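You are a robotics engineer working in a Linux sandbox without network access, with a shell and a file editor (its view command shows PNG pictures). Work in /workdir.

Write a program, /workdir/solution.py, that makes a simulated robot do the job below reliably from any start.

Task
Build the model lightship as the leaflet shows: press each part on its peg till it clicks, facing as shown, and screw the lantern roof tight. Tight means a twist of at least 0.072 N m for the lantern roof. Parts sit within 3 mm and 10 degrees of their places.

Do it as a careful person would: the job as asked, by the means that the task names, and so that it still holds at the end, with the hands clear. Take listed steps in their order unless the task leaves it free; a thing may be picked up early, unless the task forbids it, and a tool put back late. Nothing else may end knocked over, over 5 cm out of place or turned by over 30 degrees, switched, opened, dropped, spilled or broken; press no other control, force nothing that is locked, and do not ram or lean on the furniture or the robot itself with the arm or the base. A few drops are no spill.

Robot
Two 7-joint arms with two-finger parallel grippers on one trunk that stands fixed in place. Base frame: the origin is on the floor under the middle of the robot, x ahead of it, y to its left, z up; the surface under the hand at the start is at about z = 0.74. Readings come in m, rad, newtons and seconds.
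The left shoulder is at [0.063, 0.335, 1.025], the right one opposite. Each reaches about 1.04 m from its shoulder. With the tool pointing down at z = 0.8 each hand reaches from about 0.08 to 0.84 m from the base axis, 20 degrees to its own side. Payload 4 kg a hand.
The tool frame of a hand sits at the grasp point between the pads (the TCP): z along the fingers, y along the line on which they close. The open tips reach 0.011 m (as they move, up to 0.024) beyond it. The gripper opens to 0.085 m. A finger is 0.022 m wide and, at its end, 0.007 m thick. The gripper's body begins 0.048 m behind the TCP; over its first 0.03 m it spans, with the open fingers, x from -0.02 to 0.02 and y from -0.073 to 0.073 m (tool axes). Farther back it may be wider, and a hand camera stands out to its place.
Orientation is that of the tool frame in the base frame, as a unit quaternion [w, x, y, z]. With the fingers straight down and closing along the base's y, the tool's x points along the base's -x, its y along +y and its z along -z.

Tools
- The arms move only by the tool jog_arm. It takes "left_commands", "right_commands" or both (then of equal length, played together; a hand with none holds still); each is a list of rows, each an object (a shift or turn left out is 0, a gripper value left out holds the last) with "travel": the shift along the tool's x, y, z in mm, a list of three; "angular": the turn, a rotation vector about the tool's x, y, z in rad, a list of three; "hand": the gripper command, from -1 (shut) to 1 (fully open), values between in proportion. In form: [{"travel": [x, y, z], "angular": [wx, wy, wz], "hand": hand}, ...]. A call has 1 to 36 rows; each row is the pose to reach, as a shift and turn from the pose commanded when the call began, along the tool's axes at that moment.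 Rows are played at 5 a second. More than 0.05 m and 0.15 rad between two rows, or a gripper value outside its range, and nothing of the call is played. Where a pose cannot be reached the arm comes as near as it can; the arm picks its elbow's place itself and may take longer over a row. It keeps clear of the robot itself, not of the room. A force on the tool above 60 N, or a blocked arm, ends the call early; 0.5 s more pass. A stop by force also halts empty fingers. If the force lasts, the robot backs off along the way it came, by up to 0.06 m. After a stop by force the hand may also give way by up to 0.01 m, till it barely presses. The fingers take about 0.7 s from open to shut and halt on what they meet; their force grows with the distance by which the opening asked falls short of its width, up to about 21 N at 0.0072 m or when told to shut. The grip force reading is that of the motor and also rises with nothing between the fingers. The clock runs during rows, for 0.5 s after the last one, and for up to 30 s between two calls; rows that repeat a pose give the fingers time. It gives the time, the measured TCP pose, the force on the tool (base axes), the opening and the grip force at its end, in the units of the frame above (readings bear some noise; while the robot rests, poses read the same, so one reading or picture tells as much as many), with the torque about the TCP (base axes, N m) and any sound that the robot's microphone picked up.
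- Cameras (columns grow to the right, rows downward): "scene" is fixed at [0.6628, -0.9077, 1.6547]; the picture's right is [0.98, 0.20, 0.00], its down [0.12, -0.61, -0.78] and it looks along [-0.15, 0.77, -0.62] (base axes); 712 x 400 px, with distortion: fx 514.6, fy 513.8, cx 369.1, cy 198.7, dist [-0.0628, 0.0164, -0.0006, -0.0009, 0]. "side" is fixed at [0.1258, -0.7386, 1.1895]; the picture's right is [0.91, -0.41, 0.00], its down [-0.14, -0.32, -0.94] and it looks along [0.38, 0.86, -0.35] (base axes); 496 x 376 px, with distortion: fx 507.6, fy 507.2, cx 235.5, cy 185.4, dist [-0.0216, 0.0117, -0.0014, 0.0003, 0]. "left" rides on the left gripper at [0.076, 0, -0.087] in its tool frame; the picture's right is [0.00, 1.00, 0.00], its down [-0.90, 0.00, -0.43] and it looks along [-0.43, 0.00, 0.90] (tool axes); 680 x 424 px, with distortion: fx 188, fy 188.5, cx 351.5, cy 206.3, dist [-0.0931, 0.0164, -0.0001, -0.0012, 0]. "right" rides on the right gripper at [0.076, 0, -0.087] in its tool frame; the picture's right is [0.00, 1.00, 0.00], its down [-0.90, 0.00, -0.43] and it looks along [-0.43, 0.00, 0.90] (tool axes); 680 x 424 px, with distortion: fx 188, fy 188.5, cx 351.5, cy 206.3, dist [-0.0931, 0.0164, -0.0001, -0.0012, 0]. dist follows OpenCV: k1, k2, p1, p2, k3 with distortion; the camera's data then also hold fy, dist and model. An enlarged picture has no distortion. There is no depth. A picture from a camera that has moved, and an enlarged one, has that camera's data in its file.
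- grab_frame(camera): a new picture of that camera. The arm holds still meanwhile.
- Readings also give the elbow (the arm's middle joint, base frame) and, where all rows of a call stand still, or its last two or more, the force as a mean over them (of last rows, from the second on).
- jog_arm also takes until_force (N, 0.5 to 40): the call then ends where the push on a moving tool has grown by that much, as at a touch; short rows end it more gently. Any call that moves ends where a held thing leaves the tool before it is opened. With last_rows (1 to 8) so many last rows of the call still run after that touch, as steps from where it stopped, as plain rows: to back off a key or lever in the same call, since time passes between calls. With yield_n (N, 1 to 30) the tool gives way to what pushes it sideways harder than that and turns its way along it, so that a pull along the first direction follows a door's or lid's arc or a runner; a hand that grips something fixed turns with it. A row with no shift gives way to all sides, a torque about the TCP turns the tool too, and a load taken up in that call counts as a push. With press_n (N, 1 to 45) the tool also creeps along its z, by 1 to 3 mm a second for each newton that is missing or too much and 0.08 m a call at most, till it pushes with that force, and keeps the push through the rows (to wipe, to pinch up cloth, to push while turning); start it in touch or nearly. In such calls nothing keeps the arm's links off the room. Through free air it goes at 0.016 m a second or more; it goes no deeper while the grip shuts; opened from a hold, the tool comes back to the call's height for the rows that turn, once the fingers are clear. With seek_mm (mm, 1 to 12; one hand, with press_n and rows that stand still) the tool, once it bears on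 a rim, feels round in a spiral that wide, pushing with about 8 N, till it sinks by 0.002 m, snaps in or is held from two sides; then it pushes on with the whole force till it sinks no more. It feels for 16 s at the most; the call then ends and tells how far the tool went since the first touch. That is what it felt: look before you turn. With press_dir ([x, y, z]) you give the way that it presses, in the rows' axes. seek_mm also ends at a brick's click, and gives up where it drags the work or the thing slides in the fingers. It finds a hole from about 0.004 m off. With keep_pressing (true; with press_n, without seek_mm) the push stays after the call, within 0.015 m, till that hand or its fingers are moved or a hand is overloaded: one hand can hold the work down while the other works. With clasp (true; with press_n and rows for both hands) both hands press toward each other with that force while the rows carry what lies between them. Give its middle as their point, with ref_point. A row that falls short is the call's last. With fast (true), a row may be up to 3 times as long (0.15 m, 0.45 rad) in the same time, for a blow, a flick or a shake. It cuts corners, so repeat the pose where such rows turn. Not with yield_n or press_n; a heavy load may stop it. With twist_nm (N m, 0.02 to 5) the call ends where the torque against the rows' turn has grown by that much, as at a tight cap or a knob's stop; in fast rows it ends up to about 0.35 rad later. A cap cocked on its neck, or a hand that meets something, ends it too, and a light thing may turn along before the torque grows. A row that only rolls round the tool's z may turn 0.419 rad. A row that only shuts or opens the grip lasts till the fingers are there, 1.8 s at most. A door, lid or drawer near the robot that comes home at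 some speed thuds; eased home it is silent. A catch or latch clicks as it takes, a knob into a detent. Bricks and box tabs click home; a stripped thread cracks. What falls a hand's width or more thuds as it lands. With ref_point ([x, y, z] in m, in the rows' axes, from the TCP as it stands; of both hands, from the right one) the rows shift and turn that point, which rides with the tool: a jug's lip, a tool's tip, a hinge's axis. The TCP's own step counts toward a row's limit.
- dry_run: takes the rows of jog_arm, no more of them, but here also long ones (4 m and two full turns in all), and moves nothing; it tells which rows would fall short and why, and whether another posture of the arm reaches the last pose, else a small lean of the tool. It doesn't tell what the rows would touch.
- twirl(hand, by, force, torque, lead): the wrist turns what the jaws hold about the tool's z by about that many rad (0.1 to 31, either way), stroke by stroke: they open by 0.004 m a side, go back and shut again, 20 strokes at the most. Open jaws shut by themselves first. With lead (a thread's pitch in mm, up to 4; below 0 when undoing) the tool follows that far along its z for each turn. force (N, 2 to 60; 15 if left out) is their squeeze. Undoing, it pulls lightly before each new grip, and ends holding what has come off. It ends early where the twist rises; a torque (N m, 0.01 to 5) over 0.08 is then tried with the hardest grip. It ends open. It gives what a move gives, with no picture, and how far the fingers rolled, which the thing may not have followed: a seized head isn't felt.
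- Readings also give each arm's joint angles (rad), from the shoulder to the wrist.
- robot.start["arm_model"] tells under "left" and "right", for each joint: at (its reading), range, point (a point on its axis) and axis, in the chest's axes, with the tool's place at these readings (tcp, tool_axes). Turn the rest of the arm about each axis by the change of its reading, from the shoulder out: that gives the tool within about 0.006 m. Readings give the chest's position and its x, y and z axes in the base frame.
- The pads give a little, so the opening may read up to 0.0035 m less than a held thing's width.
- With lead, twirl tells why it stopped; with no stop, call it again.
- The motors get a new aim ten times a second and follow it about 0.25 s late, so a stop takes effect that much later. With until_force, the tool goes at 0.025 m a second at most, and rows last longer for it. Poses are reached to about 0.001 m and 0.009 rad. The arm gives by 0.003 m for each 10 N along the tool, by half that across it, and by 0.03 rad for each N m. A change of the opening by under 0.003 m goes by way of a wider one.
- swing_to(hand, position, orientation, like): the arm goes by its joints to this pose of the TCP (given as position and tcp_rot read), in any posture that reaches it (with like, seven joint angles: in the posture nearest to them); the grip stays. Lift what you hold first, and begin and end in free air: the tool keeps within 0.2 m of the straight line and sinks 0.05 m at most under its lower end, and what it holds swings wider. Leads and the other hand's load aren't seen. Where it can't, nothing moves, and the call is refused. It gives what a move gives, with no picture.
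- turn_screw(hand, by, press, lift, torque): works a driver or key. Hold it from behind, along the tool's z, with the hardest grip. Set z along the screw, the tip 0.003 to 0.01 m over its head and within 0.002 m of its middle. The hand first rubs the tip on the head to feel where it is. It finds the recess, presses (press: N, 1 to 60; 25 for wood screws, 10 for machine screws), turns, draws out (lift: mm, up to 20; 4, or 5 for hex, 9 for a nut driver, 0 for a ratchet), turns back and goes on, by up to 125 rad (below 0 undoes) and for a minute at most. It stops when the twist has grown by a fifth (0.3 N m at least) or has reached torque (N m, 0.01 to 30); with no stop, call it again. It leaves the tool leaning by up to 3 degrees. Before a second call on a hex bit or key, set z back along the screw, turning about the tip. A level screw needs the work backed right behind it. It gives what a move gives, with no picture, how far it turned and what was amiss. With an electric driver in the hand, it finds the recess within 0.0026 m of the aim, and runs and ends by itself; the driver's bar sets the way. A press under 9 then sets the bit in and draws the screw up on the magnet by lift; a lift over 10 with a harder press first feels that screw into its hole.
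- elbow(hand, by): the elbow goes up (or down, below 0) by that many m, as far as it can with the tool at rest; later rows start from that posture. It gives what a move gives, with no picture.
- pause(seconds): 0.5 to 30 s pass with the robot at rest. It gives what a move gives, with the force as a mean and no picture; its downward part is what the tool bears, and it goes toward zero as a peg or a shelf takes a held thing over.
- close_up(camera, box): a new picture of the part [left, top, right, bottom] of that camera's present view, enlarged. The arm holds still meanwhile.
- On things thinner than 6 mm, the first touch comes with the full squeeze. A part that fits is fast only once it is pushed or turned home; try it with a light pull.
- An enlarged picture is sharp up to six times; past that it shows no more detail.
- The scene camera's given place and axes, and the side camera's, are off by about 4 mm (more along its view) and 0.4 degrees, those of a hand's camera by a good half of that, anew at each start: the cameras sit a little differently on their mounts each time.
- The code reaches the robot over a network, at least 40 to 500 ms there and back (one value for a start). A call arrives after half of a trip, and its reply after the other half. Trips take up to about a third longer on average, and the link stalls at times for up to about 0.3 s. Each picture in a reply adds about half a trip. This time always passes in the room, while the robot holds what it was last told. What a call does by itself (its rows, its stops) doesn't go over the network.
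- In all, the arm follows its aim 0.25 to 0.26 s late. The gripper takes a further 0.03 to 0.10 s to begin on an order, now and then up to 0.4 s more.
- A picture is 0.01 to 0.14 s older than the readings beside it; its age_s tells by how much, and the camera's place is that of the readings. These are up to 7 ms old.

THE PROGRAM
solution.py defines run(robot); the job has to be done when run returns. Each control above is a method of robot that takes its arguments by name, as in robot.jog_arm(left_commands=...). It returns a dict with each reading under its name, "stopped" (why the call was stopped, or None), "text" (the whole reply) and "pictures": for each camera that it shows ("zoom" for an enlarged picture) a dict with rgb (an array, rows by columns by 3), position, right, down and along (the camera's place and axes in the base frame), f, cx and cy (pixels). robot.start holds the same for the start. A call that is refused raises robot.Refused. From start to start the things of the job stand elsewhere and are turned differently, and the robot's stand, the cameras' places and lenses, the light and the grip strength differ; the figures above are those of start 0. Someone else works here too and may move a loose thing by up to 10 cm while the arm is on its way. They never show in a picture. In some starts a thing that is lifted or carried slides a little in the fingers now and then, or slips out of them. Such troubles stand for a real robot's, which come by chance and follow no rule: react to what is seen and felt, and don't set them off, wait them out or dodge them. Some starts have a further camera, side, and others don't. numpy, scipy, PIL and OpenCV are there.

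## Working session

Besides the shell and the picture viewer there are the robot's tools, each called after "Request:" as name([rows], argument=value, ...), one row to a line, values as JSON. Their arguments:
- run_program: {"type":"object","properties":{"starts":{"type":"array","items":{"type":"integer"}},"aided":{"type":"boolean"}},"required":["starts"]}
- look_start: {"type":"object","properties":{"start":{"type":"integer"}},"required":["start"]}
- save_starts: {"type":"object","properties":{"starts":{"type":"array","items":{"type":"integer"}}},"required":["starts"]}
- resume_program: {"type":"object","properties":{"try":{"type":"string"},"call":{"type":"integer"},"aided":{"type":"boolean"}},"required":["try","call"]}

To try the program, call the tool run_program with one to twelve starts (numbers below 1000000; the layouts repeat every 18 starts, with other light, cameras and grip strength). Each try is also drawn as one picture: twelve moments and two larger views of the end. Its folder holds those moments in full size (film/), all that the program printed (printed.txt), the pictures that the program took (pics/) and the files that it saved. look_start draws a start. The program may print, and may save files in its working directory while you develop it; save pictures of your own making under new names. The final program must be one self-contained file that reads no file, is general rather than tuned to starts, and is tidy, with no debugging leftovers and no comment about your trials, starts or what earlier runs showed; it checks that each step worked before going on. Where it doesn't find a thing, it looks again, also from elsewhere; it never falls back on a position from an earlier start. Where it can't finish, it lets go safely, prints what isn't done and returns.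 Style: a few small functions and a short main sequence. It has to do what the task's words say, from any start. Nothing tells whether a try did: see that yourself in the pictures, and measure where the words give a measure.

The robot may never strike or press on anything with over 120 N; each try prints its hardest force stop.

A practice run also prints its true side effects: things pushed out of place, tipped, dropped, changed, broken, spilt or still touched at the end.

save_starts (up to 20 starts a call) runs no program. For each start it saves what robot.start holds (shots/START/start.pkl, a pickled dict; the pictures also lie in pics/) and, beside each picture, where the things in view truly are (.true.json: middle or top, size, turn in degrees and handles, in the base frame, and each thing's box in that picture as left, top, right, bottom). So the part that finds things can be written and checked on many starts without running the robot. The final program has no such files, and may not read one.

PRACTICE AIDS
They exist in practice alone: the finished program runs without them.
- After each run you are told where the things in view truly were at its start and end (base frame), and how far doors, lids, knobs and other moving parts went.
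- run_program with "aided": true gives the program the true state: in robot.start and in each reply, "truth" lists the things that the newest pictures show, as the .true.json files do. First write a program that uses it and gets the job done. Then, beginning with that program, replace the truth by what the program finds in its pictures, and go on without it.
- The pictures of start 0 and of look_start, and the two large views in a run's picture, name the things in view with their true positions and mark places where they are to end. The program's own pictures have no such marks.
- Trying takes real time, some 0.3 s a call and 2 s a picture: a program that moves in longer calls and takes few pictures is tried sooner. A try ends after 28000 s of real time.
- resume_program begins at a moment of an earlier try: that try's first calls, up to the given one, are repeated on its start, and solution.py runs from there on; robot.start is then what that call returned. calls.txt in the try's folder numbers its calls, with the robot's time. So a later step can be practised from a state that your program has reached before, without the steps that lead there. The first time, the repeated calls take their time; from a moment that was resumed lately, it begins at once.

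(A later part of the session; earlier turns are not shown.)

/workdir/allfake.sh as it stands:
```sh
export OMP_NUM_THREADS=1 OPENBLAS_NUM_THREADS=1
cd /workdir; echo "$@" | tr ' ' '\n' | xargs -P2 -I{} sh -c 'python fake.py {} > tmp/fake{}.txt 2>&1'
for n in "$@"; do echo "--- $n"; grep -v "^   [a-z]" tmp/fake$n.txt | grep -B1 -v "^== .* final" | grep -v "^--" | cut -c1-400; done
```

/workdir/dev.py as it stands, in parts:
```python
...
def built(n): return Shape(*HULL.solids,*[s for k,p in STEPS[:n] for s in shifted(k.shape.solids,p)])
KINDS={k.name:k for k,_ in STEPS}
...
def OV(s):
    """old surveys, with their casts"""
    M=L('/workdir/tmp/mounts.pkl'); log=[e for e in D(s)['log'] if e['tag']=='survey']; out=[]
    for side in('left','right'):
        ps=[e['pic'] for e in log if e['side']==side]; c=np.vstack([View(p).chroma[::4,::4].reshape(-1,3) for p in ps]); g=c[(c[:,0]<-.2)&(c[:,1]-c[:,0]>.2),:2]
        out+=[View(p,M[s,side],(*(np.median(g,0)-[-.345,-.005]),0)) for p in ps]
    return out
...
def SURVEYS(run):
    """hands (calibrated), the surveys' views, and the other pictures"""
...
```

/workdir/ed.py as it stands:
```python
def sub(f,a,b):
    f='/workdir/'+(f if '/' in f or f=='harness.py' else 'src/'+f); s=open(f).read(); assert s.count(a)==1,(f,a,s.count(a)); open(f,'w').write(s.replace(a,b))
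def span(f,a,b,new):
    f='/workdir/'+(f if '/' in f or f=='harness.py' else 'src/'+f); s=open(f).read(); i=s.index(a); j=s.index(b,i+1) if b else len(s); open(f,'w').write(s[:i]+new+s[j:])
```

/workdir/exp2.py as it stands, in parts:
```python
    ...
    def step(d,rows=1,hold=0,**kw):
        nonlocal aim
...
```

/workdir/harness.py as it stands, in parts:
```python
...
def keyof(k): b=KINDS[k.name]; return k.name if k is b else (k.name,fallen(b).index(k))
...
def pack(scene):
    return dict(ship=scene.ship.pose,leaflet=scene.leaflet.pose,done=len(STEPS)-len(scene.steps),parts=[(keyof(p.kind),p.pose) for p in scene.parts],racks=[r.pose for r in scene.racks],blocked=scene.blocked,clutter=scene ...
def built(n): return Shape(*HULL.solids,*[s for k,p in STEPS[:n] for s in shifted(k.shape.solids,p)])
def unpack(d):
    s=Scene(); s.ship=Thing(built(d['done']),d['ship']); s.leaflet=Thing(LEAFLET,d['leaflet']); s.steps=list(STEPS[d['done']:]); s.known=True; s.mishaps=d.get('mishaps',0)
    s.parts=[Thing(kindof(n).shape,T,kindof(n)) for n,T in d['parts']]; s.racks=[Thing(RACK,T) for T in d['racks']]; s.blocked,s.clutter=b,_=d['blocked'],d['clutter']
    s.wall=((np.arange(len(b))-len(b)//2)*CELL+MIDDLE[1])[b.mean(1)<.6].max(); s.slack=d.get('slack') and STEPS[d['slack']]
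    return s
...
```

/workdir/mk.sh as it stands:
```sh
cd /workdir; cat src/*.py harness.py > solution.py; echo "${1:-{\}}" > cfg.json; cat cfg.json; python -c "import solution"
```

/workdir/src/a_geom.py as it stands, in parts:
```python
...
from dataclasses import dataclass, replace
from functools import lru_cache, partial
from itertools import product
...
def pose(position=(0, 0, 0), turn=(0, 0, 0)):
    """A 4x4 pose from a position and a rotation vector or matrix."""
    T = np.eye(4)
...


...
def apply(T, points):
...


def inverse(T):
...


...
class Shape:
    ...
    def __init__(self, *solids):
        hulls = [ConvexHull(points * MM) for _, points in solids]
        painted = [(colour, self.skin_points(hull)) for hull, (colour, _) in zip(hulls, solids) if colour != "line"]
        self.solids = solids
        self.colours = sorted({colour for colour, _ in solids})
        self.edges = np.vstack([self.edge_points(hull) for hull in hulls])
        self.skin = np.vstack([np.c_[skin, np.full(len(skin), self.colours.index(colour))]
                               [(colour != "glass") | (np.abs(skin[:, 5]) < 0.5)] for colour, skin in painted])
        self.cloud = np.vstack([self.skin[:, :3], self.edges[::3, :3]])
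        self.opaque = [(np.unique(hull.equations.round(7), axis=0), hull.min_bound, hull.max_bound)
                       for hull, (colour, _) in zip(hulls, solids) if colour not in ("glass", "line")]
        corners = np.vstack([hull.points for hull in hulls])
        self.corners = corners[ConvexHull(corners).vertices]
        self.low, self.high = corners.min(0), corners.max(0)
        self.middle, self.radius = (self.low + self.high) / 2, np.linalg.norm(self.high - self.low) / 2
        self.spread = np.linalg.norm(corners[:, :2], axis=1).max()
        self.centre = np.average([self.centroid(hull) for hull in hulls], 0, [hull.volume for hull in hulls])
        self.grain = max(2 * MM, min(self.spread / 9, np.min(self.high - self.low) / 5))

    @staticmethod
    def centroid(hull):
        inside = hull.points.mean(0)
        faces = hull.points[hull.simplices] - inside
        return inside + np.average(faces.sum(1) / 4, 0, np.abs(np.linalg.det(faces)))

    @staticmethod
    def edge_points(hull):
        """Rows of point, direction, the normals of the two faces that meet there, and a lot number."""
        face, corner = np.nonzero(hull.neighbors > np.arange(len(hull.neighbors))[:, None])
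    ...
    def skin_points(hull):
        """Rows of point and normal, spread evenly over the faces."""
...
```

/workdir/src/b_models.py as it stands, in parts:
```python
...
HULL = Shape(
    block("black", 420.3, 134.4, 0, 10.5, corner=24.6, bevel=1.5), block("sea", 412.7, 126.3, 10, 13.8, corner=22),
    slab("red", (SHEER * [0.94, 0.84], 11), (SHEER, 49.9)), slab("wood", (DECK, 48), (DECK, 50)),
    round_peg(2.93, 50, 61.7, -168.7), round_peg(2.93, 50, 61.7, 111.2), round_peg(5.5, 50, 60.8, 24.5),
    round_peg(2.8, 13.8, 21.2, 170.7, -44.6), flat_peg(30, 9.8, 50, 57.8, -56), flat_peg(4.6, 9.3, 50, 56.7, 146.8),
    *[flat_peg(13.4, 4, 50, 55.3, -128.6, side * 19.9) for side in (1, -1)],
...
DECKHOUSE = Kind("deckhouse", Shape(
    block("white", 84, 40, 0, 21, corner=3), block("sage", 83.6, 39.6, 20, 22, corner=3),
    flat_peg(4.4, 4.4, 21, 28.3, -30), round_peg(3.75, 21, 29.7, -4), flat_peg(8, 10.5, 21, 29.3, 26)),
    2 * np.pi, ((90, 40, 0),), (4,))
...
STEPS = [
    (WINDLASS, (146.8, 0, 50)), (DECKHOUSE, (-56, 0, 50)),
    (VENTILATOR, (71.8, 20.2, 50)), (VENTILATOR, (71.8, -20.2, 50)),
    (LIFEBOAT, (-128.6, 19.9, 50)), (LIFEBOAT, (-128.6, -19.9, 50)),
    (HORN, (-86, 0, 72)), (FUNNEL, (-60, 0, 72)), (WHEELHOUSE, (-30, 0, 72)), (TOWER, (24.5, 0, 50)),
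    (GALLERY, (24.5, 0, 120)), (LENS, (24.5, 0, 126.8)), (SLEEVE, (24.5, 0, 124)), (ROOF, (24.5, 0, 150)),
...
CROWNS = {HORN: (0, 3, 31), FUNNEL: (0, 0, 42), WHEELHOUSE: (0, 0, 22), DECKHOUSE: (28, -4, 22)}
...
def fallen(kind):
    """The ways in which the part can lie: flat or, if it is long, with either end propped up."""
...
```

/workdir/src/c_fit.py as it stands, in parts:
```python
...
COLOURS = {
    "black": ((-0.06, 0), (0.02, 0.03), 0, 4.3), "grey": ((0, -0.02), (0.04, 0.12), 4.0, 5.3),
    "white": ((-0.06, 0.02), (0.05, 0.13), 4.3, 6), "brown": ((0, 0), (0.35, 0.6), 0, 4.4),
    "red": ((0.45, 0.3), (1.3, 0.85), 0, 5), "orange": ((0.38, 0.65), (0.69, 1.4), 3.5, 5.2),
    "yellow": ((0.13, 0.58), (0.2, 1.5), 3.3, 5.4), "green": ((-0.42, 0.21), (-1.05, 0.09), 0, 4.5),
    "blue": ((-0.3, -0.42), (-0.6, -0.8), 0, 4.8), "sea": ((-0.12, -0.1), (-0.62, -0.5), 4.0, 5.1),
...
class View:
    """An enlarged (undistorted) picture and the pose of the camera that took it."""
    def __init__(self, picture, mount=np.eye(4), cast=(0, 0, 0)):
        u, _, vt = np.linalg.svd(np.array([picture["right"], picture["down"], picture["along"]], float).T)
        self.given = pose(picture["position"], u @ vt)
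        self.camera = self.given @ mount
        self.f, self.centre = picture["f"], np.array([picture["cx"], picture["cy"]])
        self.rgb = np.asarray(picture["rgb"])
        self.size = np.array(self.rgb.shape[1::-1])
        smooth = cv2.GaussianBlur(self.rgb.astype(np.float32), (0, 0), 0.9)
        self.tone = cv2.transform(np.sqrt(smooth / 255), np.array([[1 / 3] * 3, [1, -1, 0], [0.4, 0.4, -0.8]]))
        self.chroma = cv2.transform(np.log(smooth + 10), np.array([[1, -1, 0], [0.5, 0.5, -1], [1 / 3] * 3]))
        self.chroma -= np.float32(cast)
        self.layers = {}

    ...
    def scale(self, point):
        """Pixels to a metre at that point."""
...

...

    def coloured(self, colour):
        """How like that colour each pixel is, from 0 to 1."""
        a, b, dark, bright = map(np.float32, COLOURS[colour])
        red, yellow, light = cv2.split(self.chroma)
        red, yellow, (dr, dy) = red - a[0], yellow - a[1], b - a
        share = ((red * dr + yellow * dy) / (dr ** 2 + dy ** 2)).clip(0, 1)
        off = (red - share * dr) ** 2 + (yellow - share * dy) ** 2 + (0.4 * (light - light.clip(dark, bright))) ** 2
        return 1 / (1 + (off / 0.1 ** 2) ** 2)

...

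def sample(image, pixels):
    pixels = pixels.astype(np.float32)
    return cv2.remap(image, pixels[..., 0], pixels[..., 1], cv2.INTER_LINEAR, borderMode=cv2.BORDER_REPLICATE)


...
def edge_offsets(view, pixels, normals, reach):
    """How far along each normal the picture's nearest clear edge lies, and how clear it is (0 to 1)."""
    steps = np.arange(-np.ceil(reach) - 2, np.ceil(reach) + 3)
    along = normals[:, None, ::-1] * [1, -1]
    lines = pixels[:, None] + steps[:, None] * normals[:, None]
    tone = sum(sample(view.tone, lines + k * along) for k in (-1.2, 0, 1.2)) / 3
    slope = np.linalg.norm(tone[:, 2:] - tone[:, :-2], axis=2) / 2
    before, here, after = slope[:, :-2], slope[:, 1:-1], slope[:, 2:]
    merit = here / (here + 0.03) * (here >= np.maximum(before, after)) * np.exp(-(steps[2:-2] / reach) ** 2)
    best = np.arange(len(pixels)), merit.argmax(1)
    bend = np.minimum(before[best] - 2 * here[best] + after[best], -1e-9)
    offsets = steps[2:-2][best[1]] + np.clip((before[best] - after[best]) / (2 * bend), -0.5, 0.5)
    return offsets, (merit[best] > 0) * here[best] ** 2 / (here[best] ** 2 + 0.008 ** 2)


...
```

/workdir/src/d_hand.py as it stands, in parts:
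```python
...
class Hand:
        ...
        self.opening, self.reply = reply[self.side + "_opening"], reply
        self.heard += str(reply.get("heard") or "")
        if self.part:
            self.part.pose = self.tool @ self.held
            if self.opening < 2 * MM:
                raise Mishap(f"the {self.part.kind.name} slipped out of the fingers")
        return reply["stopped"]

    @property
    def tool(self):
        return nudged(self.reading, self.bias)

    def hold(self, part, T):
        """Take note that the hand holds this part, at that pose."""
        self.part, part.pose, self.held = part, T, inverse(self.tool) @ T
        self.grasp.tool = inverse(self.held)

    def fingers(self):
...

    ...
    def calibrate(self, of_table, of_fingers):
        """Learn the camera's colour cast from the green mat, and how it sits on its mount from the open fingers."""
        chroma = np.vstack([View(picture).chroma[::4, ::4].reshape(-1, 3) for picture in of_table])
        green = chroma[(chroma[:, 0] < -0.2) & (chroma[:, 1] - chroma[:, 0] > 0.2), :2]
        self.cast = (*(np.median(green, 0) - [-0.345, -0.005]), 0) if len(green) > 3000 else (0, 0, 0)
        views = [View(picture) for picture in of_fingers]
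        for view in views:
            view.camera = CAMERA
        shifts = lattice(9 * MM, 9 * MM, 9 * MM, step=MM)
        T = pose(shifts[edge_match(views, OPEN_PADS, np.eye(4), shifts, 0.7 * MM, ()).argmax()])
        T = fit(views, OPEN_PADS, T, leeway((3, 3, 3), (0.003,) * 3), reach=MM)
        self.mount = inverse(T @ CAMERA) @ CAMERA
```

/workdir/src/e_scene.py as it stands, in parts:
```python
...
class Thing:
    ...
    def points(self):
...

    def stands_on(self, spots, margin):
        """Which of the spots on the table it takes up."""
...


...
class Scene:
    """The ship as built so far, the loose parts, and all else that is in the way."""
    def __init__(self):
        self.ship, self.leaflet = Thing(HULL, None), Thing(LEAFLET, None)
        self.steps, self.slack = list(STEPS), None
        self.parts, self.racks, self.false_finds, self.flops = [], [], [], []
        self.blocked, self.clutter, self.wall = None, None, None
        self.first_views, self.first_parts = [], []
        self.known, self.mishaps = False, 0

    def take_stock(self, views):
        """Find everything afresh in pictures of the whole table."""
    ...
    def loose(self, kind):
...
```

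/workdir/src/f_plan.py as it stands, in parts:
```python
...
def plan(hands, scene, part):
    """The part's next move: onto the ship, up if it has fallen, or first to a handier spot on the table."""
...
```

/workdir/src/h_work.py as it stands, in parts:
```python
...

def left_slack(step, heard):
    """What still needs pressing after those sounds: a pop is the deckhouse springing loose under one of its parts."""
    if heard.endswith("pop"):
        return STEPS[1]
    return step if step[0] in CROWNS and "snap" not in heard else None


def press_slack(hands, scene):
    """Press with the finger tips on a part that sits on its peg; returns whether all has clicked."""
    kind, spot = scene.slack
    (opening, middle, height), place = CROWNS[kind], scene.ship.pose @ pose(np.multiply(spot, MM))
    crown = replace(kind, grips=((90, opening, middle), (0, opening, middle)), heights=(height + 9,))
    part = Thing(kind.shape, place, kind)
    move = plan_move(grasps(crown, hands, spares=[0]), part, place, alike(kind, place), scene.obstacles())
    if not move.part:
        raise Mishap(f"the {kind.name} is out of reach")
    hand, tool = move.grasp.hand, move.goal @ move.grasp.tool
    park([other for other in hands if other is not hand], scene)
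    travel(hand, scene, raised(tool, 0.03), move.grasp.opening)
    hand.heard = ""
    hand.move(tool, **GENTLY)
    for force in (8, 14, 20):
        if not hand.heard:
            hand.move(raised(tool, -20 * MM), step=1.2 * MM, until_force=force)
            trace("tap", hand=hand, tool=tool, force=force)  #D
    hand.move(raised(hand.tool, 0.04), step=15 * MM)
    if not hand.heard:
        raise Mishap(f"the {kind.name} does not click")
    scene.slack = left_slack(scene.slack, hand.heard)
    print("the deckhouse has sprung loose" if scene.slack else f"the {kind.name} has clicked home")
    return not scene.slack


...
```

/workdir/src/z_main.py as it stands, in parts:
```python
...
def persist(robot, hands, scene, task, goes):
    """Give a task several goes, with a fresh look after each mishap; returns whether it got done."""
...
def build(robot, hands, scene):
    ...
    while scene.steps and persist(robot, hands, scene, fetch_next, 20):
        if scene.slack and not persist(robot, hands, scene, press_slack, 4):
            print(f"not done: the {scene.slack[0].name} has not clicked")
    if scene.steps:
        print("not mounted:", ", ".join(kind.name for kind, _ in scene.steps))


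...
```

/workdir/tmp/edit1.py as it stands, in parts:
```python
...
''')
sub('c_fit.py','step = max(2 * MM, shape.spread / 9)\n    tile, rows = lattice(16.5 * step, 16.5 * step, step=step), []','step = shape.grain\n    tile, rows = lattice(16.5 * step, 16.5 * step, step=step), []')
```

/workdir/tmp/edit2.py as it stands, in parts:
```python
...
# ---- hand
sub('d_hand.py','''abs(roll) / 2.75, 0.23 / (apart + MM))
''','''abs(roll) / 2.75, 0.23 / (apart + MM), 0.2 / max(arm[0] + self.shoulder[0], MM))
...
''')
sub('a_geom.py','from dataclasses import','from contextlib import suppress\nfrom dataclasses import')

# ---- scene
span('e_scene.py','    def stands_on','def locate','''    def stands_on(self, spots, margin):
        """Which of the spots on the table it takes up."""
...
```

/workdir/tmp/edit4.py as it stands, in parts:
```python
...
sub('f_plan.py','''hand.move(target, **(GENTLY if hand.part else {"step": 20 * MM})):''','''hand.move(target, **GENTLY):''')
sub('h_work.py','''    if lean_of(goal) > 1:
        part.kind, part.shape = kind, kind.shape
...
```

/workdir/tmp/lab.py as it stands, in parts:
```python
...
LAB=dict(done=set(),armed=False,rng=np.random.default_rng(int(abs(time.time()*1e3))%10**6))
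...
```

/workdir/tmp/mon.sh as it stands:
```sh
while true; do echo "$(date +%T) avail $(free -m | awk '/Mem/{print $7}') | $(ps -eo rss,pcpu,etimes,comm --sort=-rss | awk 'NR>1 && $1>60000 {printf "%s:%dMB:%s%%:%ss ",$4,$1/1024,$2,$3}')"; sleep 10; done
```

Request:
run_program(starts=[75,73,76], aided=true)

```text
start 75: the program ran to its end; ended at 196 s after 103 calls; force stops 0; side effects: none; picture: runs/038_start75/film.png
truly, at the start (base frame, m): lightship hull middle [0.685, 0.033, 0.771], turned -91.0 degrees; railed gallery middle [0.47, -0.008, 0.746], turned 67.0 degrees; beacon lens middle [0.584, -0.122, 0.749], turned -41.0 degrees; lantern sleeve middle [0.432, -0.092, 0.753], turned 161.0 degrees; deckhouse middle [0.55, 0.119, 0.755], turned -86.0 degrees; windlass middle [0.653, 0.273, 0.75], turned 4.0 degrees; lifeboat middle [0.471, 0.411, 0.747], turned -33.0 degrees; lifeboat middle [0.633, 0.327, 0.747], turned 43.0 degrees; ventilator middle [0.456, 0.355, 0.757], turned -64.0 degrees; ventilator middle [0.577, -0.06, 0.757], turned 45.0 degrees; wheelhouse middle [0.579, 0.014, 0.751], turned 12.0 degrees; ship funnel middle [0.561, 0.237, 0.761], turned 75.0 degrees; fog horn middle [0.697, 0.363, 0.757], turned -78.0 degrees; light tower middle [0.552, 0.323, 0.793], turned 100.0 degrees; lantern roof middle [0.49, -0.212, 0.752], turned 137.0 degrees; mast middle [0.643, -0.24, 0.8], turned -90.0 degrees
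truly, at the end (base frame, m): lightship hull middle [0.685, 0.033, 0.771], turned -91.0 degrees; railed gallery middle [0.47, -0.008, 0.746], turned 67.0 degrees; beacon lens middle [0.584, -0.122, 0.749], turned -41.0 degrees; lantern sleeve middle [0.432, -0.092, 0.753], turned 161.0 degrees; deckhouse middle [0.685, 0.088, 0.805], turned -91.0 degrees; windlass middle [0.683, -0.115, 0.8], turned 89.0 degrees; lifeboat middle [0.471, 0.411, 0.747], turned -33.0 degrees; lifeboat middle [0.633, 0.327, 0.747], turned 43.0 degrees; ventilator middle [0.456, 0.355, 0.757], turned -64.0 degrees; ventilator middle [0.577, -0.06, 0.757], turned 45.0 degrees; wheelhouse middle [0.579, 0.014, 0.751], turned 12.0 degrees; ship funnel middle [0.561, 0.237, 0.761], turned 75.0 degrees; fog horn middle [0.697, 0.363, 0.757], turned -78.0 degrees; light tower middle [0.552, 0.323, 0.793], turned 100.0 degrees; lantern roof middle [0.49, -0.212, 0.752], turned 137.0 degrees; mast middle [0.643, -0.24, 0.8], turned -90.0 degrees
{'RLIMIT_AS': (-1, -1), 'RLIMIT_CPU': (-1, -1), 'RLIMIT_DATA': (-1, -1)} 2
stock begins; peak MB 233
stock took 64 s, cpu 45 peak MB 612
the windlass has clicked home
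the deckhouse has clicked home

start 73: the program ran to its end; ended at 208 s after 125 calls; force stops 0; side effects: none; picture: runs/038_start73/film.png
truly, at the start (base frame, m): lightship hull middle [0.506, 0.009, 0.771], turned -91.0 degrees; railed gallery middle [0.387, 0.014, 0.746], turned -141.0 degrees; beacon lens middle [0.353, -0.069, 0.749], turned -125.0 degrees; lantern sleeve middle [0.371, -0.23, 0.753], turned 70.0 degrees; deckhouse middle [0.641, 0.393, 0.755], turned 129.0 degrees; windlass middle [0.577, 0.295, 0.75], turned 60.0 degrees; lifeboat middle [0.302, 0.401, 0.747], turned 4.0 degrees; lifeboat middle [0.322, 0.205, 0.747], turned 165.0 degrees; ventilator middle [0.455, 0.257, 0.757], turned 59.0 degrees; ventilator middle [0.299, -0.032, 0.757], turned 87.0 degrees; wheelhouse middle [0.467, 0.315, 0.751], turned 54.0 degrees; ship funnel middle [0.399, 0.157, 0.761], turned -141.0 degrees; fog horn middle [0.351, 0.256, 0.757], turned -52.0 degrees; light tower middle [0.35, 0.077, 0.793], turned 88.0 degrees; lantern roof middle [0.608, -0.197, 0.752], turned -1.0 degrees; mast middle [0.443, -0.24, 0.8], turned -90.0 degrees
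truly, at the end (base frame, m): lightship hull middle [0.506, 0.009, 0.771], turned -91.0 degrees; railed gallery middle [0.387, 0.014, 0.746], turned -141.0 degrees; beacon lens middle [0.353, -0.069, 0.749], turned -125.0 degrees; lantern sleeve middle [0.371, -0.23, 0.753], turned 70.0 degrees; deckhouse middle [0.507, 0.064, 0.805], turned -91.0 degrees; windlass middle [0.504, -0.139, 0.8], turned 90.0 degrees; lifeboat middle [0.302, 0.401, 0.747], turned 4.0 degrees; lifeboat middle [0.322, 0.205, 0.747], turned 165.0 degrees; ventilator middle [0.455, 0.257, 0.757], turned 59.0 degrees; ventilator middle [0.299, -0.032, 0.757], turned 87.0 degrees; wheelhouse middle [0.467, 0.315, 0.751], turned 54.0 degrees; ship funnel middle [0.399, 0.157, 0.761], turned -141.0 degrees; fog horn middle [0.351, 0.256, 0.757], turned -52.0 degrees; light tower middle [0.35, 0.077, 0.793], turned 88.0 degrees; lantern roof middle [0.608, -0.197, 0.752], turned -1.0 degrees; mast middle [0.443, -0.24, 0.8], turned -90.0 degrees
{'RLIMIT_AS': (-1, -1), 'RLIMIT_CPU': (-1, -1), 'RLIMIT_DATA': (-1, -1)} 2
stock begins; peak MB 232
stock took 74 s, cpu 53 peak MB 625
the windlass has clicked home
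the deckhouse has clicked home

start 76: the program ran to its end; ended at 176 s after 97 calls; force stops 0; side effects: none; picture: runs/038_start76/film.png
truly, at the start (base frame, m): lightship hull middle [0.522, 0.056, 0.771], turned -90.0 degrees; railed gallery middle [0.345, -0.2, 0.746], turned 52.0 degrees; beacon lens middle [0.38, 0.088, 0.749], turned -174.0 degrees; lantern sleeve middle [0.419, -0.106, 0.753], turned -58.0 degrees; deckhouse middle [0.366, 0.391, 0.755], turned -105.0 degrees; windlass middle [0.54, 0.394, 0.75], turned 166.0 degrees; lifeboat middle [0.313, -0.034, 0.747], turned -135.0 degrees; lifeboat middle [0.649, 0.327, 0.747], turned -24.0 degrees; ventilator middle [0.355, 0.26, 0.757], turned 111.0 degrees; ventilator middle [0.531, 0.316, 0.757], turned -19.0 degrees; wheelhouse middle [0.329, 0.086, 0.751], turned -61.0 degrees; ship funnel middle [0.388, 0.149, 0.761], turned -48.0 degrees; fog horn middle [0.403, 0.298, 0.757], turned 155.0 degrees; light tower middle [0.32, 0.308, 0.793], turned -42.0 degrees; lantern roof middle [0.361, -0.099, 0.752], turned 167.0 degrees; mast middle [0.493, -0.19, 0.8], turned -90.0 degrees
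truly, at the end (base frame, m): lightship hull middle [0.522, 0.056, 0.771], turned -90.0 degrees; railed gallery middle [0.345, -0.2, 0.746], turned 52.0 degrees; beacon lens middle [0.38, 0.088, 0.749], turned -174.0 degrees; lantern sleeve middle [0.419, -0.106, 0.753], turned -58.0 degrees; deckhouse middle [0.522, 0.111, 0.805], turned -89.0 degrees; windlass middle [0.522, -0.092, 0.8], turned 90.0 degrees; lifeboat middle [0.313, -0.034, 0.747], turned -135.0 degrees; lifeboat middle [0.649, 0.327, 0.747], turned -24.0 degrees; ventilator middle [0.355, 0.26, 0.757], turned 111.0 degrees; ventilator middle [0.531, 0.316, 0.757], turned -19.0 degrees; wheelhouse middle [0.329, 0.086, 0.751], turned -61.0 degrees; ship funnel middle [0.388, 0.149, 0.761], turned -48.0 degrees; fog horn middle [0.403, 0.298, 0.757], turned 155.0 degrees; light tower middle [0.32, 0.308, 0.793], turned -42.0 degrees; lantern roof middle [0.361, -0.099, 0.752], turned 167.0 degrees; mast middle [0.493, -0.19, 0.8], turned -90.0 degrees
{'RLIMIT_AS': (-1, -1), 'RLIMIT_CPU': (-1, -1), 'RLIMIT_DATA': (-1, -1)} 2
stock begins; peak MB 233
stock took 86 s, cpu 60 peak MB 623
the windlass has clicked home
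the deckhouse has clicked home
```

```bash
cd /workdir; cp tmp/solution_v7.py solution.py; awk 'NR%2==0' tmp/mon.txt | cut -c1-170 | tail -45
```

```text
16:35:58 avail 3645 | 
16:36:18 avail 3645 | 
16:36:38 avail 3642 | 
16:36:58 avail 3648 | 
16:37:18 avail 3648 | 
16:37:38 avail 3451 | python3.13:101MB:6.3%:7s python3.13:101MB:7.0%:6s python3.13:101MB:6.9%:7s 
16:37:58 avail 3444 | python3.13:106MB:1.9%:26s python3.13:105MB:2.0%:27s python3.13:105MB:1.9%:27s 
16:38:18 avail 3217 | python3.13:173MB:1.8%:46s python3.13:173MB:1.8%:47s python3.13:172MB:1.8%:47s 
16:38:38 avail 3212 | python3.13:174MB:1.7%:66s python3.13:173MB:1.4%:67s python3.13:172MB:1.4%:67s 
16:38:58 avail 2570 | python3.13:433MB:16.9%:86s python3.13:399MB:13.0%:87s python3.13:384MB:10.8%:87s 
16:39:18 avail 2371 | python3.13:497MB:25.5%:106s python3.13:469MB:23.5%:107s python3.13:457MB:21.1%:107s 
16:39:39 avail 2062 | python3.13:601MB:29.4%:127s python3.13:577MB:30.6%:127s python3.13:560MB:30.2%:126s 
16:39:59 avail 1947 | python3.13:631MB:36.9%:147s python3.13:613MB:31.7%:147s python3.13:610MB:36.1%:146s 
16:40:19 avail 1925 | python3.13:631MB:32.5%:167s python3.13:630MB:36.8%:166s python3.13:613MB:27.9%:167s 
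16:40:39 avail 1920 | python3.13:630MB:32.9%:186s python3.13:625MB:29.4%:187s python3.13:617MB:25.4%:187s 
16:40:59 avail 1886 | python3.13:650MB:27.8%:207s python3.13:630MB:23.9%:207s python3.13:630MB:31.4%:206s 
16:41:19 avail 1876 | python3.13:661MB:25.4%:227s python3.13:630MB:21.9%:228s python3.13:630MB:28.6%:226s 
16:41:39 avail 1858 | python3.13:661MB:23.5%:247s python3.13:647MB:26.3%:246s python3.13:630MB:20.3%:248s 
16:41:59 avail 1827 | python3.13:668MB:22.5%:268s python3.13:638MB:19.6%:268s python3.13:631MB:25.4%:267s 
16:42:19 avail 1819 | python3.13:668MB:21.2%:288s python3.13:645MB:18.5%:288s python3.13:633MB:24.0%:287s 
16:42:39 avail 1808 | python3.13:670MB:20.0%:308s python3.13:646MB:17.4%:308s python3.13:632MB:22.5%:307s 
16:42:59 avail 2985 | python3.13:670MB:18.7%:328s 
16:43:19 avail 3007 | python3.13:670MB:17.7%:348s 
16:43:39 avail 3632 | 
16:43:59 avail 3632 | 
```

```bash
cd /workdir; pkill -f tmp/mon.sh; export OMP_NUM_THREADS=1 OPENBLAS_NUM_THREADS=1; cat > tmp/ed1.py <<'EOF'
from ed import *
span('c_fit.py','        self.rgb = np.asarray(picture["rgb"])','    @property\n    def eye','''        self.rgb, self.cast = np.asarray(picture["rgb"]), np.float32(cast)
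        self.size = np.array(self.rgb.shape[1::-1])

    def smooth(self):
        return cv2.GaussianBlur(self.rgb.astype(np.float32), (0, 0), 0.9)

    @lru_cache(maxsize=4)
    def tone(self):
        """The picture in channels that show its edges well."""
        return cv2.transform(np.sqrt(self.smooth() / 255), np.array([[1 / 3] * 3, [1, -1, 0], [0.4, 0.4, -0.8]]))

    @lru_cache(maxsize=2)
    def chroma(self):
        """The picture in the terms of the table of colours."""
        channels = np.array([[1, -1, 0], [0.5, 0.5, -1], [1 / 3] * 3])
        return cv2.transform(np.log(self.smooth() + 10), np.c_[channels, -self.cast])

''')
span('c_fit.py','    def coloured(self, colour):','def sample(','''    @lru_cache(maxsize=64)
    def coloured(self, colour):
        """How like that colour each pixel is, as bytes."""
        a, b, dark, bright = map(np.float32, COLOURS[colour])
        red, yellow, light = cv2.split(self.chroma())
        red, yellow, (dr, dy) = red - a[0], yellow - a[1], b - a
        share = ((red * dr + yellow * dy) / (dr ** 2 + dy ** 2)).clip(0, 1)
        off = (red - share * dr) ** 2 + (yellow - share * dy) ** 2 + (0.4 * (light - light.clip(dark, bright))) ** 2
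        return as_bytes(1 / (1 + (off / 0.1 ** 2) ** 2))

    @lru_cache(maxsize=200)
    def layer(self, name, shrink):
        """A colour's map, or that of the edges' directions (as doubled angles), at a smaller size."""
        image = self.tone() if name == "edges" else self.coloured(name)
        image = cv2.resize(image, None, fx=1 / shrink, fy=1 / shrink, interpolation=cv2.INTER_AREA)
        if name != "edges":
            return image
        x, y = (cv2.Sobel(image, -1, *order, scale=1 / 8) for order in ((1, 0), (0, 1)))
        xx, yy, xy = (x * x).sum(2), (y * y).sum(2), (x * y).sum(2)
        directions = np.dstack([xx - yy, 2 * xy]) / (xx + yy + 0.018 ** 2)[..., None]
        return as_bytes(cv2.GaussianBlur(directions, (0, 0), 0.6))

    def probe(self, name, points, shifts, grain):
        """That layer at each of the points under each of the shifts."""
        shrink = 2 ** (round(2 * np.log2(max(grain * self.scale(points[0]), 1))) / 2)
        x, y, z = (np.add.outer(a, b, dtype=np.float32) for a, b in zip(
            apply(inverse(self.camera), points).T, self.camera[:3, :3].T @ shifts.T))
        u, v = (c / z * float(self.f / shrink) + float((m + 0.5) / shrink - 0.5) for c, m in zip((x, y), self.centre))
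        return np.float32(cv2.remap(self.layer(name, shrink), u, v, cv2.INTER_LINEAR, borderValue=(127, 127))) / 127 - 1


def as_bytes(image):
    """Values from -1 to 1 in little memory."""
    return np.uint8(127 * image + 127.5)


''')
sub('c_fit.py','sample(view.tone, lines','sample(view.tone(), lines')
sub('d_hand.py','View(picture).chroma[::4, ::4].reshape(-1, 3)','View(picture).chroma()[::4, ::4].reshape(-1, 3)')
EOF
PYTHONPATH=. python tmp/ed1.py; sed -i 's/View(p).chroma\[/View(p).chroma()[/' dev.py
cat > tmp/x9.py <<'EOF'
exec(open('dev.py').read())
import resource
def mem(): return resource.getrusage(resource.RUSAGE_SELF).ru_maxrss//1024
run='037_start75'; print('base',mem())
hands,S,O=SURVEYS(run); del O; print(run,len(S),mem(),flush=True)
t=time.time(); sc=Scene(); sc.take_stock(S[0]); print('first',time.time()-t,mem(),flush=True)
print(View.layer.cache_info(),View.coloured.cache_info(),View.tone.cache_info(),View.chroma.cache_info())
sc.steps=list(STEPS[1:]); sc.ship.shape=built(1); sc.mishaps=1
p=sc.loose(DECKHOUSE)[0]; sc.flops.append(plan(hands,sc,p))
t=time.time()
def trace(tag,**k):
    if tag=='finds': print(round(time.time()-t),mem(),[(round(float(s),2),keyof(p.kind),p.pose[:3,3].round(3).tolist()) for s,p in sorted(k['finds'],key=lambda x:-x[0])[:2]],flush=True)
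    if tag=='stranger': print('  stranger?',keyof(k['part'].kind),k['part'].pose[:3,3],round(k['then'],2),round(k['now'],2),flush=True)
sc.take_stock(S[1]); print('second',time.time()-t,mem(),flush=True)
def size(s): return sum(v.nbytes for v in vars(s).values() if isinstance(v,np.ndarray))/1e6
print('fingers',size(fingers(30)),'hull',size(HULL),'ship',size(built(17)),'fallen',sum(size(w.shape) for k in KINDS.values() for w in fallen(k)),mem())
EOF
timeout 570 python tmp/x9.py
```

```text
base 97
037_start75 2 199
first 45.33314347267151 240
CacheInfo(hits=31208, misses=1231, maxsize=200, currsize=200) CacheInfo(hits=624, misses=423, maxsize=64, currsize=64) CacheInfo(hits=8560, misses=1020, maxsize=4, currsize=4) CacheInfo(hits=136, misses=303, maxsize=2, currsize=2)
91 259 [(0.34, ('deckhouse', 2), [0.928, -0.458, 0.74]), (0.33, ('deckhouse', 2), [0.906, -0.48, 0.74])]
  stranger? ('deckhouse', 2) [ 0.928 -0.458  0.74 ] 0.38 0.43
  stranger? ('deckhouse', 2) [ 0.906 -0.48   0.74 ] 0.37 0.41
  stranger? deckhouse [0.577 0.105 0.74 ] 0.05 0.39
93 259 [(0.44, 'mast', [0.643, -0.241, 0.746]), (0.42, 'mast', [0.706, -0.24, 0.746])]
93 259 [(0.62, 'railed gallery', [0.469, -0.008, 0.74])]
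96 262 [(0.84, 'wheelhouse', [0.578, 0.013, 0.74]), (0.23, 'wheelhouse', [0.895, -0.45, 0.74])]
98 262 [(0.83, 'lifeboat', [0.469, 0.409, 0.74]), (0.83, 'lifeboat', [0.631, 0.325, 0.74])]
99 262 [(0.84, 'lantern roof', [0.489, -0.213, 0.74]), (0.22, 'lantern roof', [0.554, 0.321, 0.74])]
99 262 [(0.54, 'light tower', [0.551, 0.322, 0.74])]
100 262 [(0.73, 'beacon lens', [0.584, -0.123, 0.74]), (0.12, 'beacon lens', [0.559, 0.232, 0.74])]
101 262 [(0.61, 'funnel', [0.56, 0.236, 0.74])]
101 262 [(0.39, 'buoy', [0.577, -0.304, 0.74])]
103 266 [(0.43, 'fog horn', [0.697, 0.36, 0.74])]
111 272 [(0.56, 'ventilator', [0.576, -0.062, 0.74]), (0.46, 'ventilator', [0.455, 0.354, 0.74])]
112 272 [(0.39, 'lantern sleeve', [0.431, -0.092, 0.74]), (0.13, 'lantern sleeve', [0.901, -0.455, 0.74])]
second 112.11054873466492 272
fingers 1.19392 hull 3.402088 ship 8.720784 fallen 20.926832 272
```

```bash
cd /workdir; export OMP_NUM_THREADS=1 OPENBLAS_NUM_THREADS=1; cat > tmp/ed1.py <<'EOF'
from ed import *
sub('a_geom.py','from functools import lru_cache, partial','from functools import cached_property, lru_cache, partial')
span('a_geom.py','        painted = [(colour, self.skin_points','        self.opaque = ','''        self.solids, self.hulls = solids, hulls
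        self.colours = sorted({colour for colour, _ in solids})
''')
sub('a_geom.py','''    @staticmethod
    def centroid(hull):''','''    @cached_property
    def edges(self):
        return np.vstack([self.edge_points(hull) for hull in self.hulls])

    @cached_property
    def skin(self):
        """Rows of point, normal and the colour's number."""
        painted = [(colour, self.skin_points(hull)) for hull, (colour, _) in zip(self.hulls, self.solids)]
        return np.vstack([np.c_[skin, np.full(len(skin), self.colours.index(colour))]
                          [(colour != "glass") | (np.abs(skin[:, 5]) < 0.5)]
                          for colour, skin in painted if colour != "line"])

    @cached_property
    def cloud(self):
        return np.vstack([self.skin[:, :3], self.edges[::3, :3]])

    @staticmethod
    def centroid(hull):''')
sub('e_scene.py','self.steps, self.slack = list(STEPS), None','self.steps, self.slack = list(STEPS), []')
span('h_work.py','def left_slack(step, heard):','def press_slack','''def left_slack(step, heard):
    """What still needs pressing after those sounds: a pop is the deckhouse springing loose under one of its parts."""
    if heard.endswith("pop"):
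        print("the deckhouse has sprung loose")
    return [STEPS[1]] * heard.endswith("pop") + [step] * (step[0] in CROWNS and "snap" not in heard)


''')
sub('h_work.py','    kind, spot = scene.slack\n','    kind, spot = scene.slack[0]\n')
sub('h_work.py','''    scene.slack = left_slack(scene.slack, hand.heard)
    print("the deckhouse has sprung loose" if scene.slack else f"the {kind.name} has clicked home")
''','''    if "snap" in hand.heard:
        print(f"the {kind.name} has clicked home")
    scene.slack[:1] = left_slack(scene.slack[0], hand.heard)
''')
sub('z_main.py','''        if scene.slack and not persist(robot, hands, scene, press_slack, 4):
            print(f"not done: the {scene.slack[0].name} has not clicked")
''','''        if scene.slack and not persist(robot, hands, scene, press_slack, 5):
            print("not clicked home:", ", ".join(kind.name for kind, _ in scene.slack))
''')
sub('harness.py','slack=scene.slack and STEPS.index(scene.slack)','slack=[STEPS.index(s) for s in scene.slack]')
sub('harness.py',"s.slack=d.get('slack') and STEPS[d['slack']]","s.slack=[STEPS[i] for i in d.get('slack') or []]")
EOF
PYTHONPATH=. python tmp/ed1.py; cat tmp/lab.py; grep -n "slack" tmp/lab*.py fake.py
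```

```text
# drop lab: let go of the chosen parts in mid-carry
LAB=dict(done=set(),armed=False,rng=np.random.default_rng(int(abs(time.time()*1e3))%10**6))
import fcntl
with open('/workdir/tmp/labturn','a+') as f_:
    fcntl.flock(f_,fcntl.LOCK_EX); f_.seek(0); turn_=len(f_.read()); f_.write('x')
order_=CTX['lab'][turn_%len(CTX['lab'])]; all_=list(STEPS); STEPS[:]=[all_[abs(i)] for i in order_]+[s for i,s in enumerate(all_) if i not in map(abs,order_)]
CTX['drop']=[k for k,i in enumerate(order_) if i>=0]; CTX['stop']=len(order_); print('ORDER',order_)
_travel,_play,_finds,_find_parts,_persist=travel,Hand.play,Scene.finds,Scene.find_parts,persist
def travel(hand,scene,target,opening=None):
    n=len(STEPS)-len(scene.steps)
    LAB['armed']=bool(hand.part) and n in CTX['drop'] and n not in LAB['done']; LAB['n']=n
    if LAB['armed'] and order_[n] in CTX.get('edge',[]): LAB['armed']=False; LAB['done'].add(n); plant(hand,scene)
    try: _travel(hand,scene,target,opening)
    finally: LAB['armed']=False
def plant(hand,scene):
    r=LAB['rng']; part=hand.part; pts=scene.obstacles(part); big=part.shape.radius>.025
    for _ in range(3000):
        tilt=0 if part.kind is GALLERY else r.uniform(.6,1.0); along=r.uniform(-.14,.14)
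        off=r.uniform(.004,.014) if big else part.shape.spread+r.uniform(.0005,.002)
        head=r.uniform(-3.14,3.14) if big else yaw_of(scene.ship.pose)+r.choice([0,np.pi])+r.normal(0,.1)
        tool=pose((0,0,0),pointing(head,tilt)); T=tool@hand.held; want=apply(scene.ship.pose,[along,-.0672-off,0])
        tool[:2,3]+=want[:2]-apply(T,part.shape.centre)[:2]; tool[2,3]+=TABLE+.019-apply(T,part.shape.corners)[:,2].min()
        if hand.strain(tool)<.95 and hand.strain(raised(tool,.1))<.98 and min(clearance(hand,raised(tool,z),pts) for z in(0,.02,.05))>.004 and room(tool,hand.opening+.008,pts)>.003: break
    else: print('NO PLANT'); return
    _travel(hand,scene,tool); print('PLANT',mm(want),deg(head),deg(tilt)); hand.grip(hand.opening+.007); hand.move(raised(hand.tool,.06),step=.015); hand.grip(0)
def play(h,poses,opening=None,**o):
    if LAB['armed'] and not o and len(poses)>2 and np.linalg.norm((poses[-1]-h.tool)[:2,3])>.03:
        k=int(LAB['rng'].integers(0,len(poses)-1)); steps=[inverse(h.tool)@T for T in poses[:k+3]]; wide=2*(h.opening+.012)/FULL_OPENING-1
        rows=[{"travel":(T[:3,3]/MM).tolist(),"angular":rotvec(T).tolist(),**({'hand':float(wide)} if i>=k else {})} for i,T in enumerate(steps)]
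        LAB['done'].add(LAB['n']); LAB['armed']=False; print('DROP at',mm((poses[k]@h.held)[:3,3]-[0,0,TABLE]))
        h.note(h.robot.jog_arm(**{h.side+'_commands':rows})); h.grip(0)
    return _play(h,poses,opening,**o)
Hand.play=play
def find_parts(s,views): s.old=list(s.parts); _find_parts(s,views)
_search=search
def search(views,shape,stances,middle,reach,possible,*a,**k):
    near=LAB.get('near')
    return _search(views,shape,stances,middle,reach,possible if near is None else lambda sp:possible(sp)&(cKDTree(near).query(sp[:,:2])[0]<.05),*a,**k)
def finds(s,views,kind,count):
    tr={(t['name'],*t['centre'],t['tilt']) for c in [c for c in CALLS if c[0]=='close_up'][-16:] for t in c[2].get('truth',[]) or [] if t['name'].endswith(kind.name)}
    if kind is s.steps[0][0] and s.mishaps: print('   TRUE',[(mm(t[1:4]),t[4]) for t in tr])
    LAB['near']=np.array([t[1:3] for t in tr]) if tr and kind is not MAST else None
    try: return _finds(s,views,kind,count)
    finally: LAB['near']=None
Scene.find_parts,Scene.finds=find_parts,finds
_fetch=fetch_next
def fetch_next(hands,scene):
    n=len(STEPS)-len(scene.steps); a=CTX.get('tip',{}).get(str(order_[n])); kind=scene.steps[0][0]
    if a is None or n in LAB['done']: return _fetch(hands,scene)
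    if 'way' not in LAB:
        part=LAB['part']=min(scene.loose(kind),key=lambda p:np.linalg.norm(p.pose[:2,3]-[.4,0]))
        way=LAB['way']=replace(laid(kind,np.eye(3),np.radians(a)),period=kind.period); part.kind,part.shape=way,way.shape; fallen(kind).append(way)
    part,way=LAB['part'],LAB['way']; keep=scene.parts; scene.ways=lambda k:[way]; scene.loose=lambda k:[part]
    try: _fetch(hands,scene)
    finally: del scene.ways,scene.loose
    if part.kind is way: return False
    fallen(kind).remove(way); del LAB['way']; LAB['done'].add(n); scene.flops.append(Move(part=Thing(HULL,None,DECKHOUSE),start=np.eye(4),grasp=Grasp(None,np.eye(4),0,0,0))); raise Mishap('TIPPED')
def persist(robot,hands,scene,task,goes):
    try:
        if _persist(robot,hands,scene,task,goes): return True
    except KeyboardInterrupt:
        if len(STEPS)-len(scene.steps)>=CTX.get('stop',99): raise
    free_hands(hands,scene); kind=scene.steps[0][0]; print('LOST',kind.name); scene.mishaps=0; scene.slack=None; scene.known=True
    del scene.steps[0]
    if kind in(TOWER,GALLERY,SLEEVE): return False
    return True
tmp/lab.py:63:    free_hands(hands,scene); kind=scene.steps[0][0]; print('LOST',kind.name); scene.mishaps=0; scene.slack=None; scene.known=True
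```

```bash
cd /workdir; export OMP_NUM_THREADS=1 OPENBLAS_NUM_THREADS=1; cat > tmp/ed1.py <<'EOF'
from ed import *
sub('tmp/lab.py','scene.slack=None','scene.slack=[]')
sub('tmp/lab.py',"LAB['n']=n\n","LAB['n']=n; LAB['scene']=scene\n")
sub('tmp/lab.py',"""    if LAB['armed'] and not o and len(poses)>2 and np.linalg.norm((poses[-1]-h.tool)[:2,3])>.03:
        k=int(LAB['rng'].integers(0,len(poses)-1)); steps""","""    near=np.flatnonzero(LAB['scene'].ship.stands_on(np.array([(T@h.held)[:3,3] for T in poses]),.012)) if LAB['armed'] and not o and len(poses)>1 and np.linalg.norm((poses[-1]-h.tool)[:2,3])>.005 else []
    if len(near):
        k=max(int(LAB['rng'].choice(near[:4]))-1,0); poses=[*poses,poses[-1],poses[-1]]; steps""")
EOF
PYTHONPATH=. python tmp/ed1.py; bash mk.sh '{}'; timeout 300 bash allfake.sh 3 9 | grep -v "^==\|clicked\|on its seat"; rm -f tmp/labturn; bash mk.sh '{"halt":4,"cap":1500,"lab":[[0,2,4],[1,3,5],[2,0,14],[4,1,6],[9,10,11],[3,15,0]]}'; (nohup bash tmp/mon.sh > tmp/mon.txt 2>&1 &)
```

```text
{}
--- 3
the lantern roof is tight
no clear way 4.0
calls 495 t 866.5 real 34 cpu 34 {'jog_arm': 0, 'close_up': 0, 'pause': 0, 'twirl': 0, 'swing_to': 0, 'elbow': 0} max elbow y 0.36711600676366096
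--- 9
the lantern roof is tight
calls 474 t 795.9 real 25 cpu 25 {'jog_arm': 0, 'close_up': 0, 'pause': 0, 'twirl': 0, 'swing_to': 0, 'elbow': 0} max elbow y 0.3540822526844708
{"halt":4,"cap":1500,"lab":[[0,2,4],[1,3,5],[2,0,14],[4,1,6],[9,10,11],[3,15,0]]}
```

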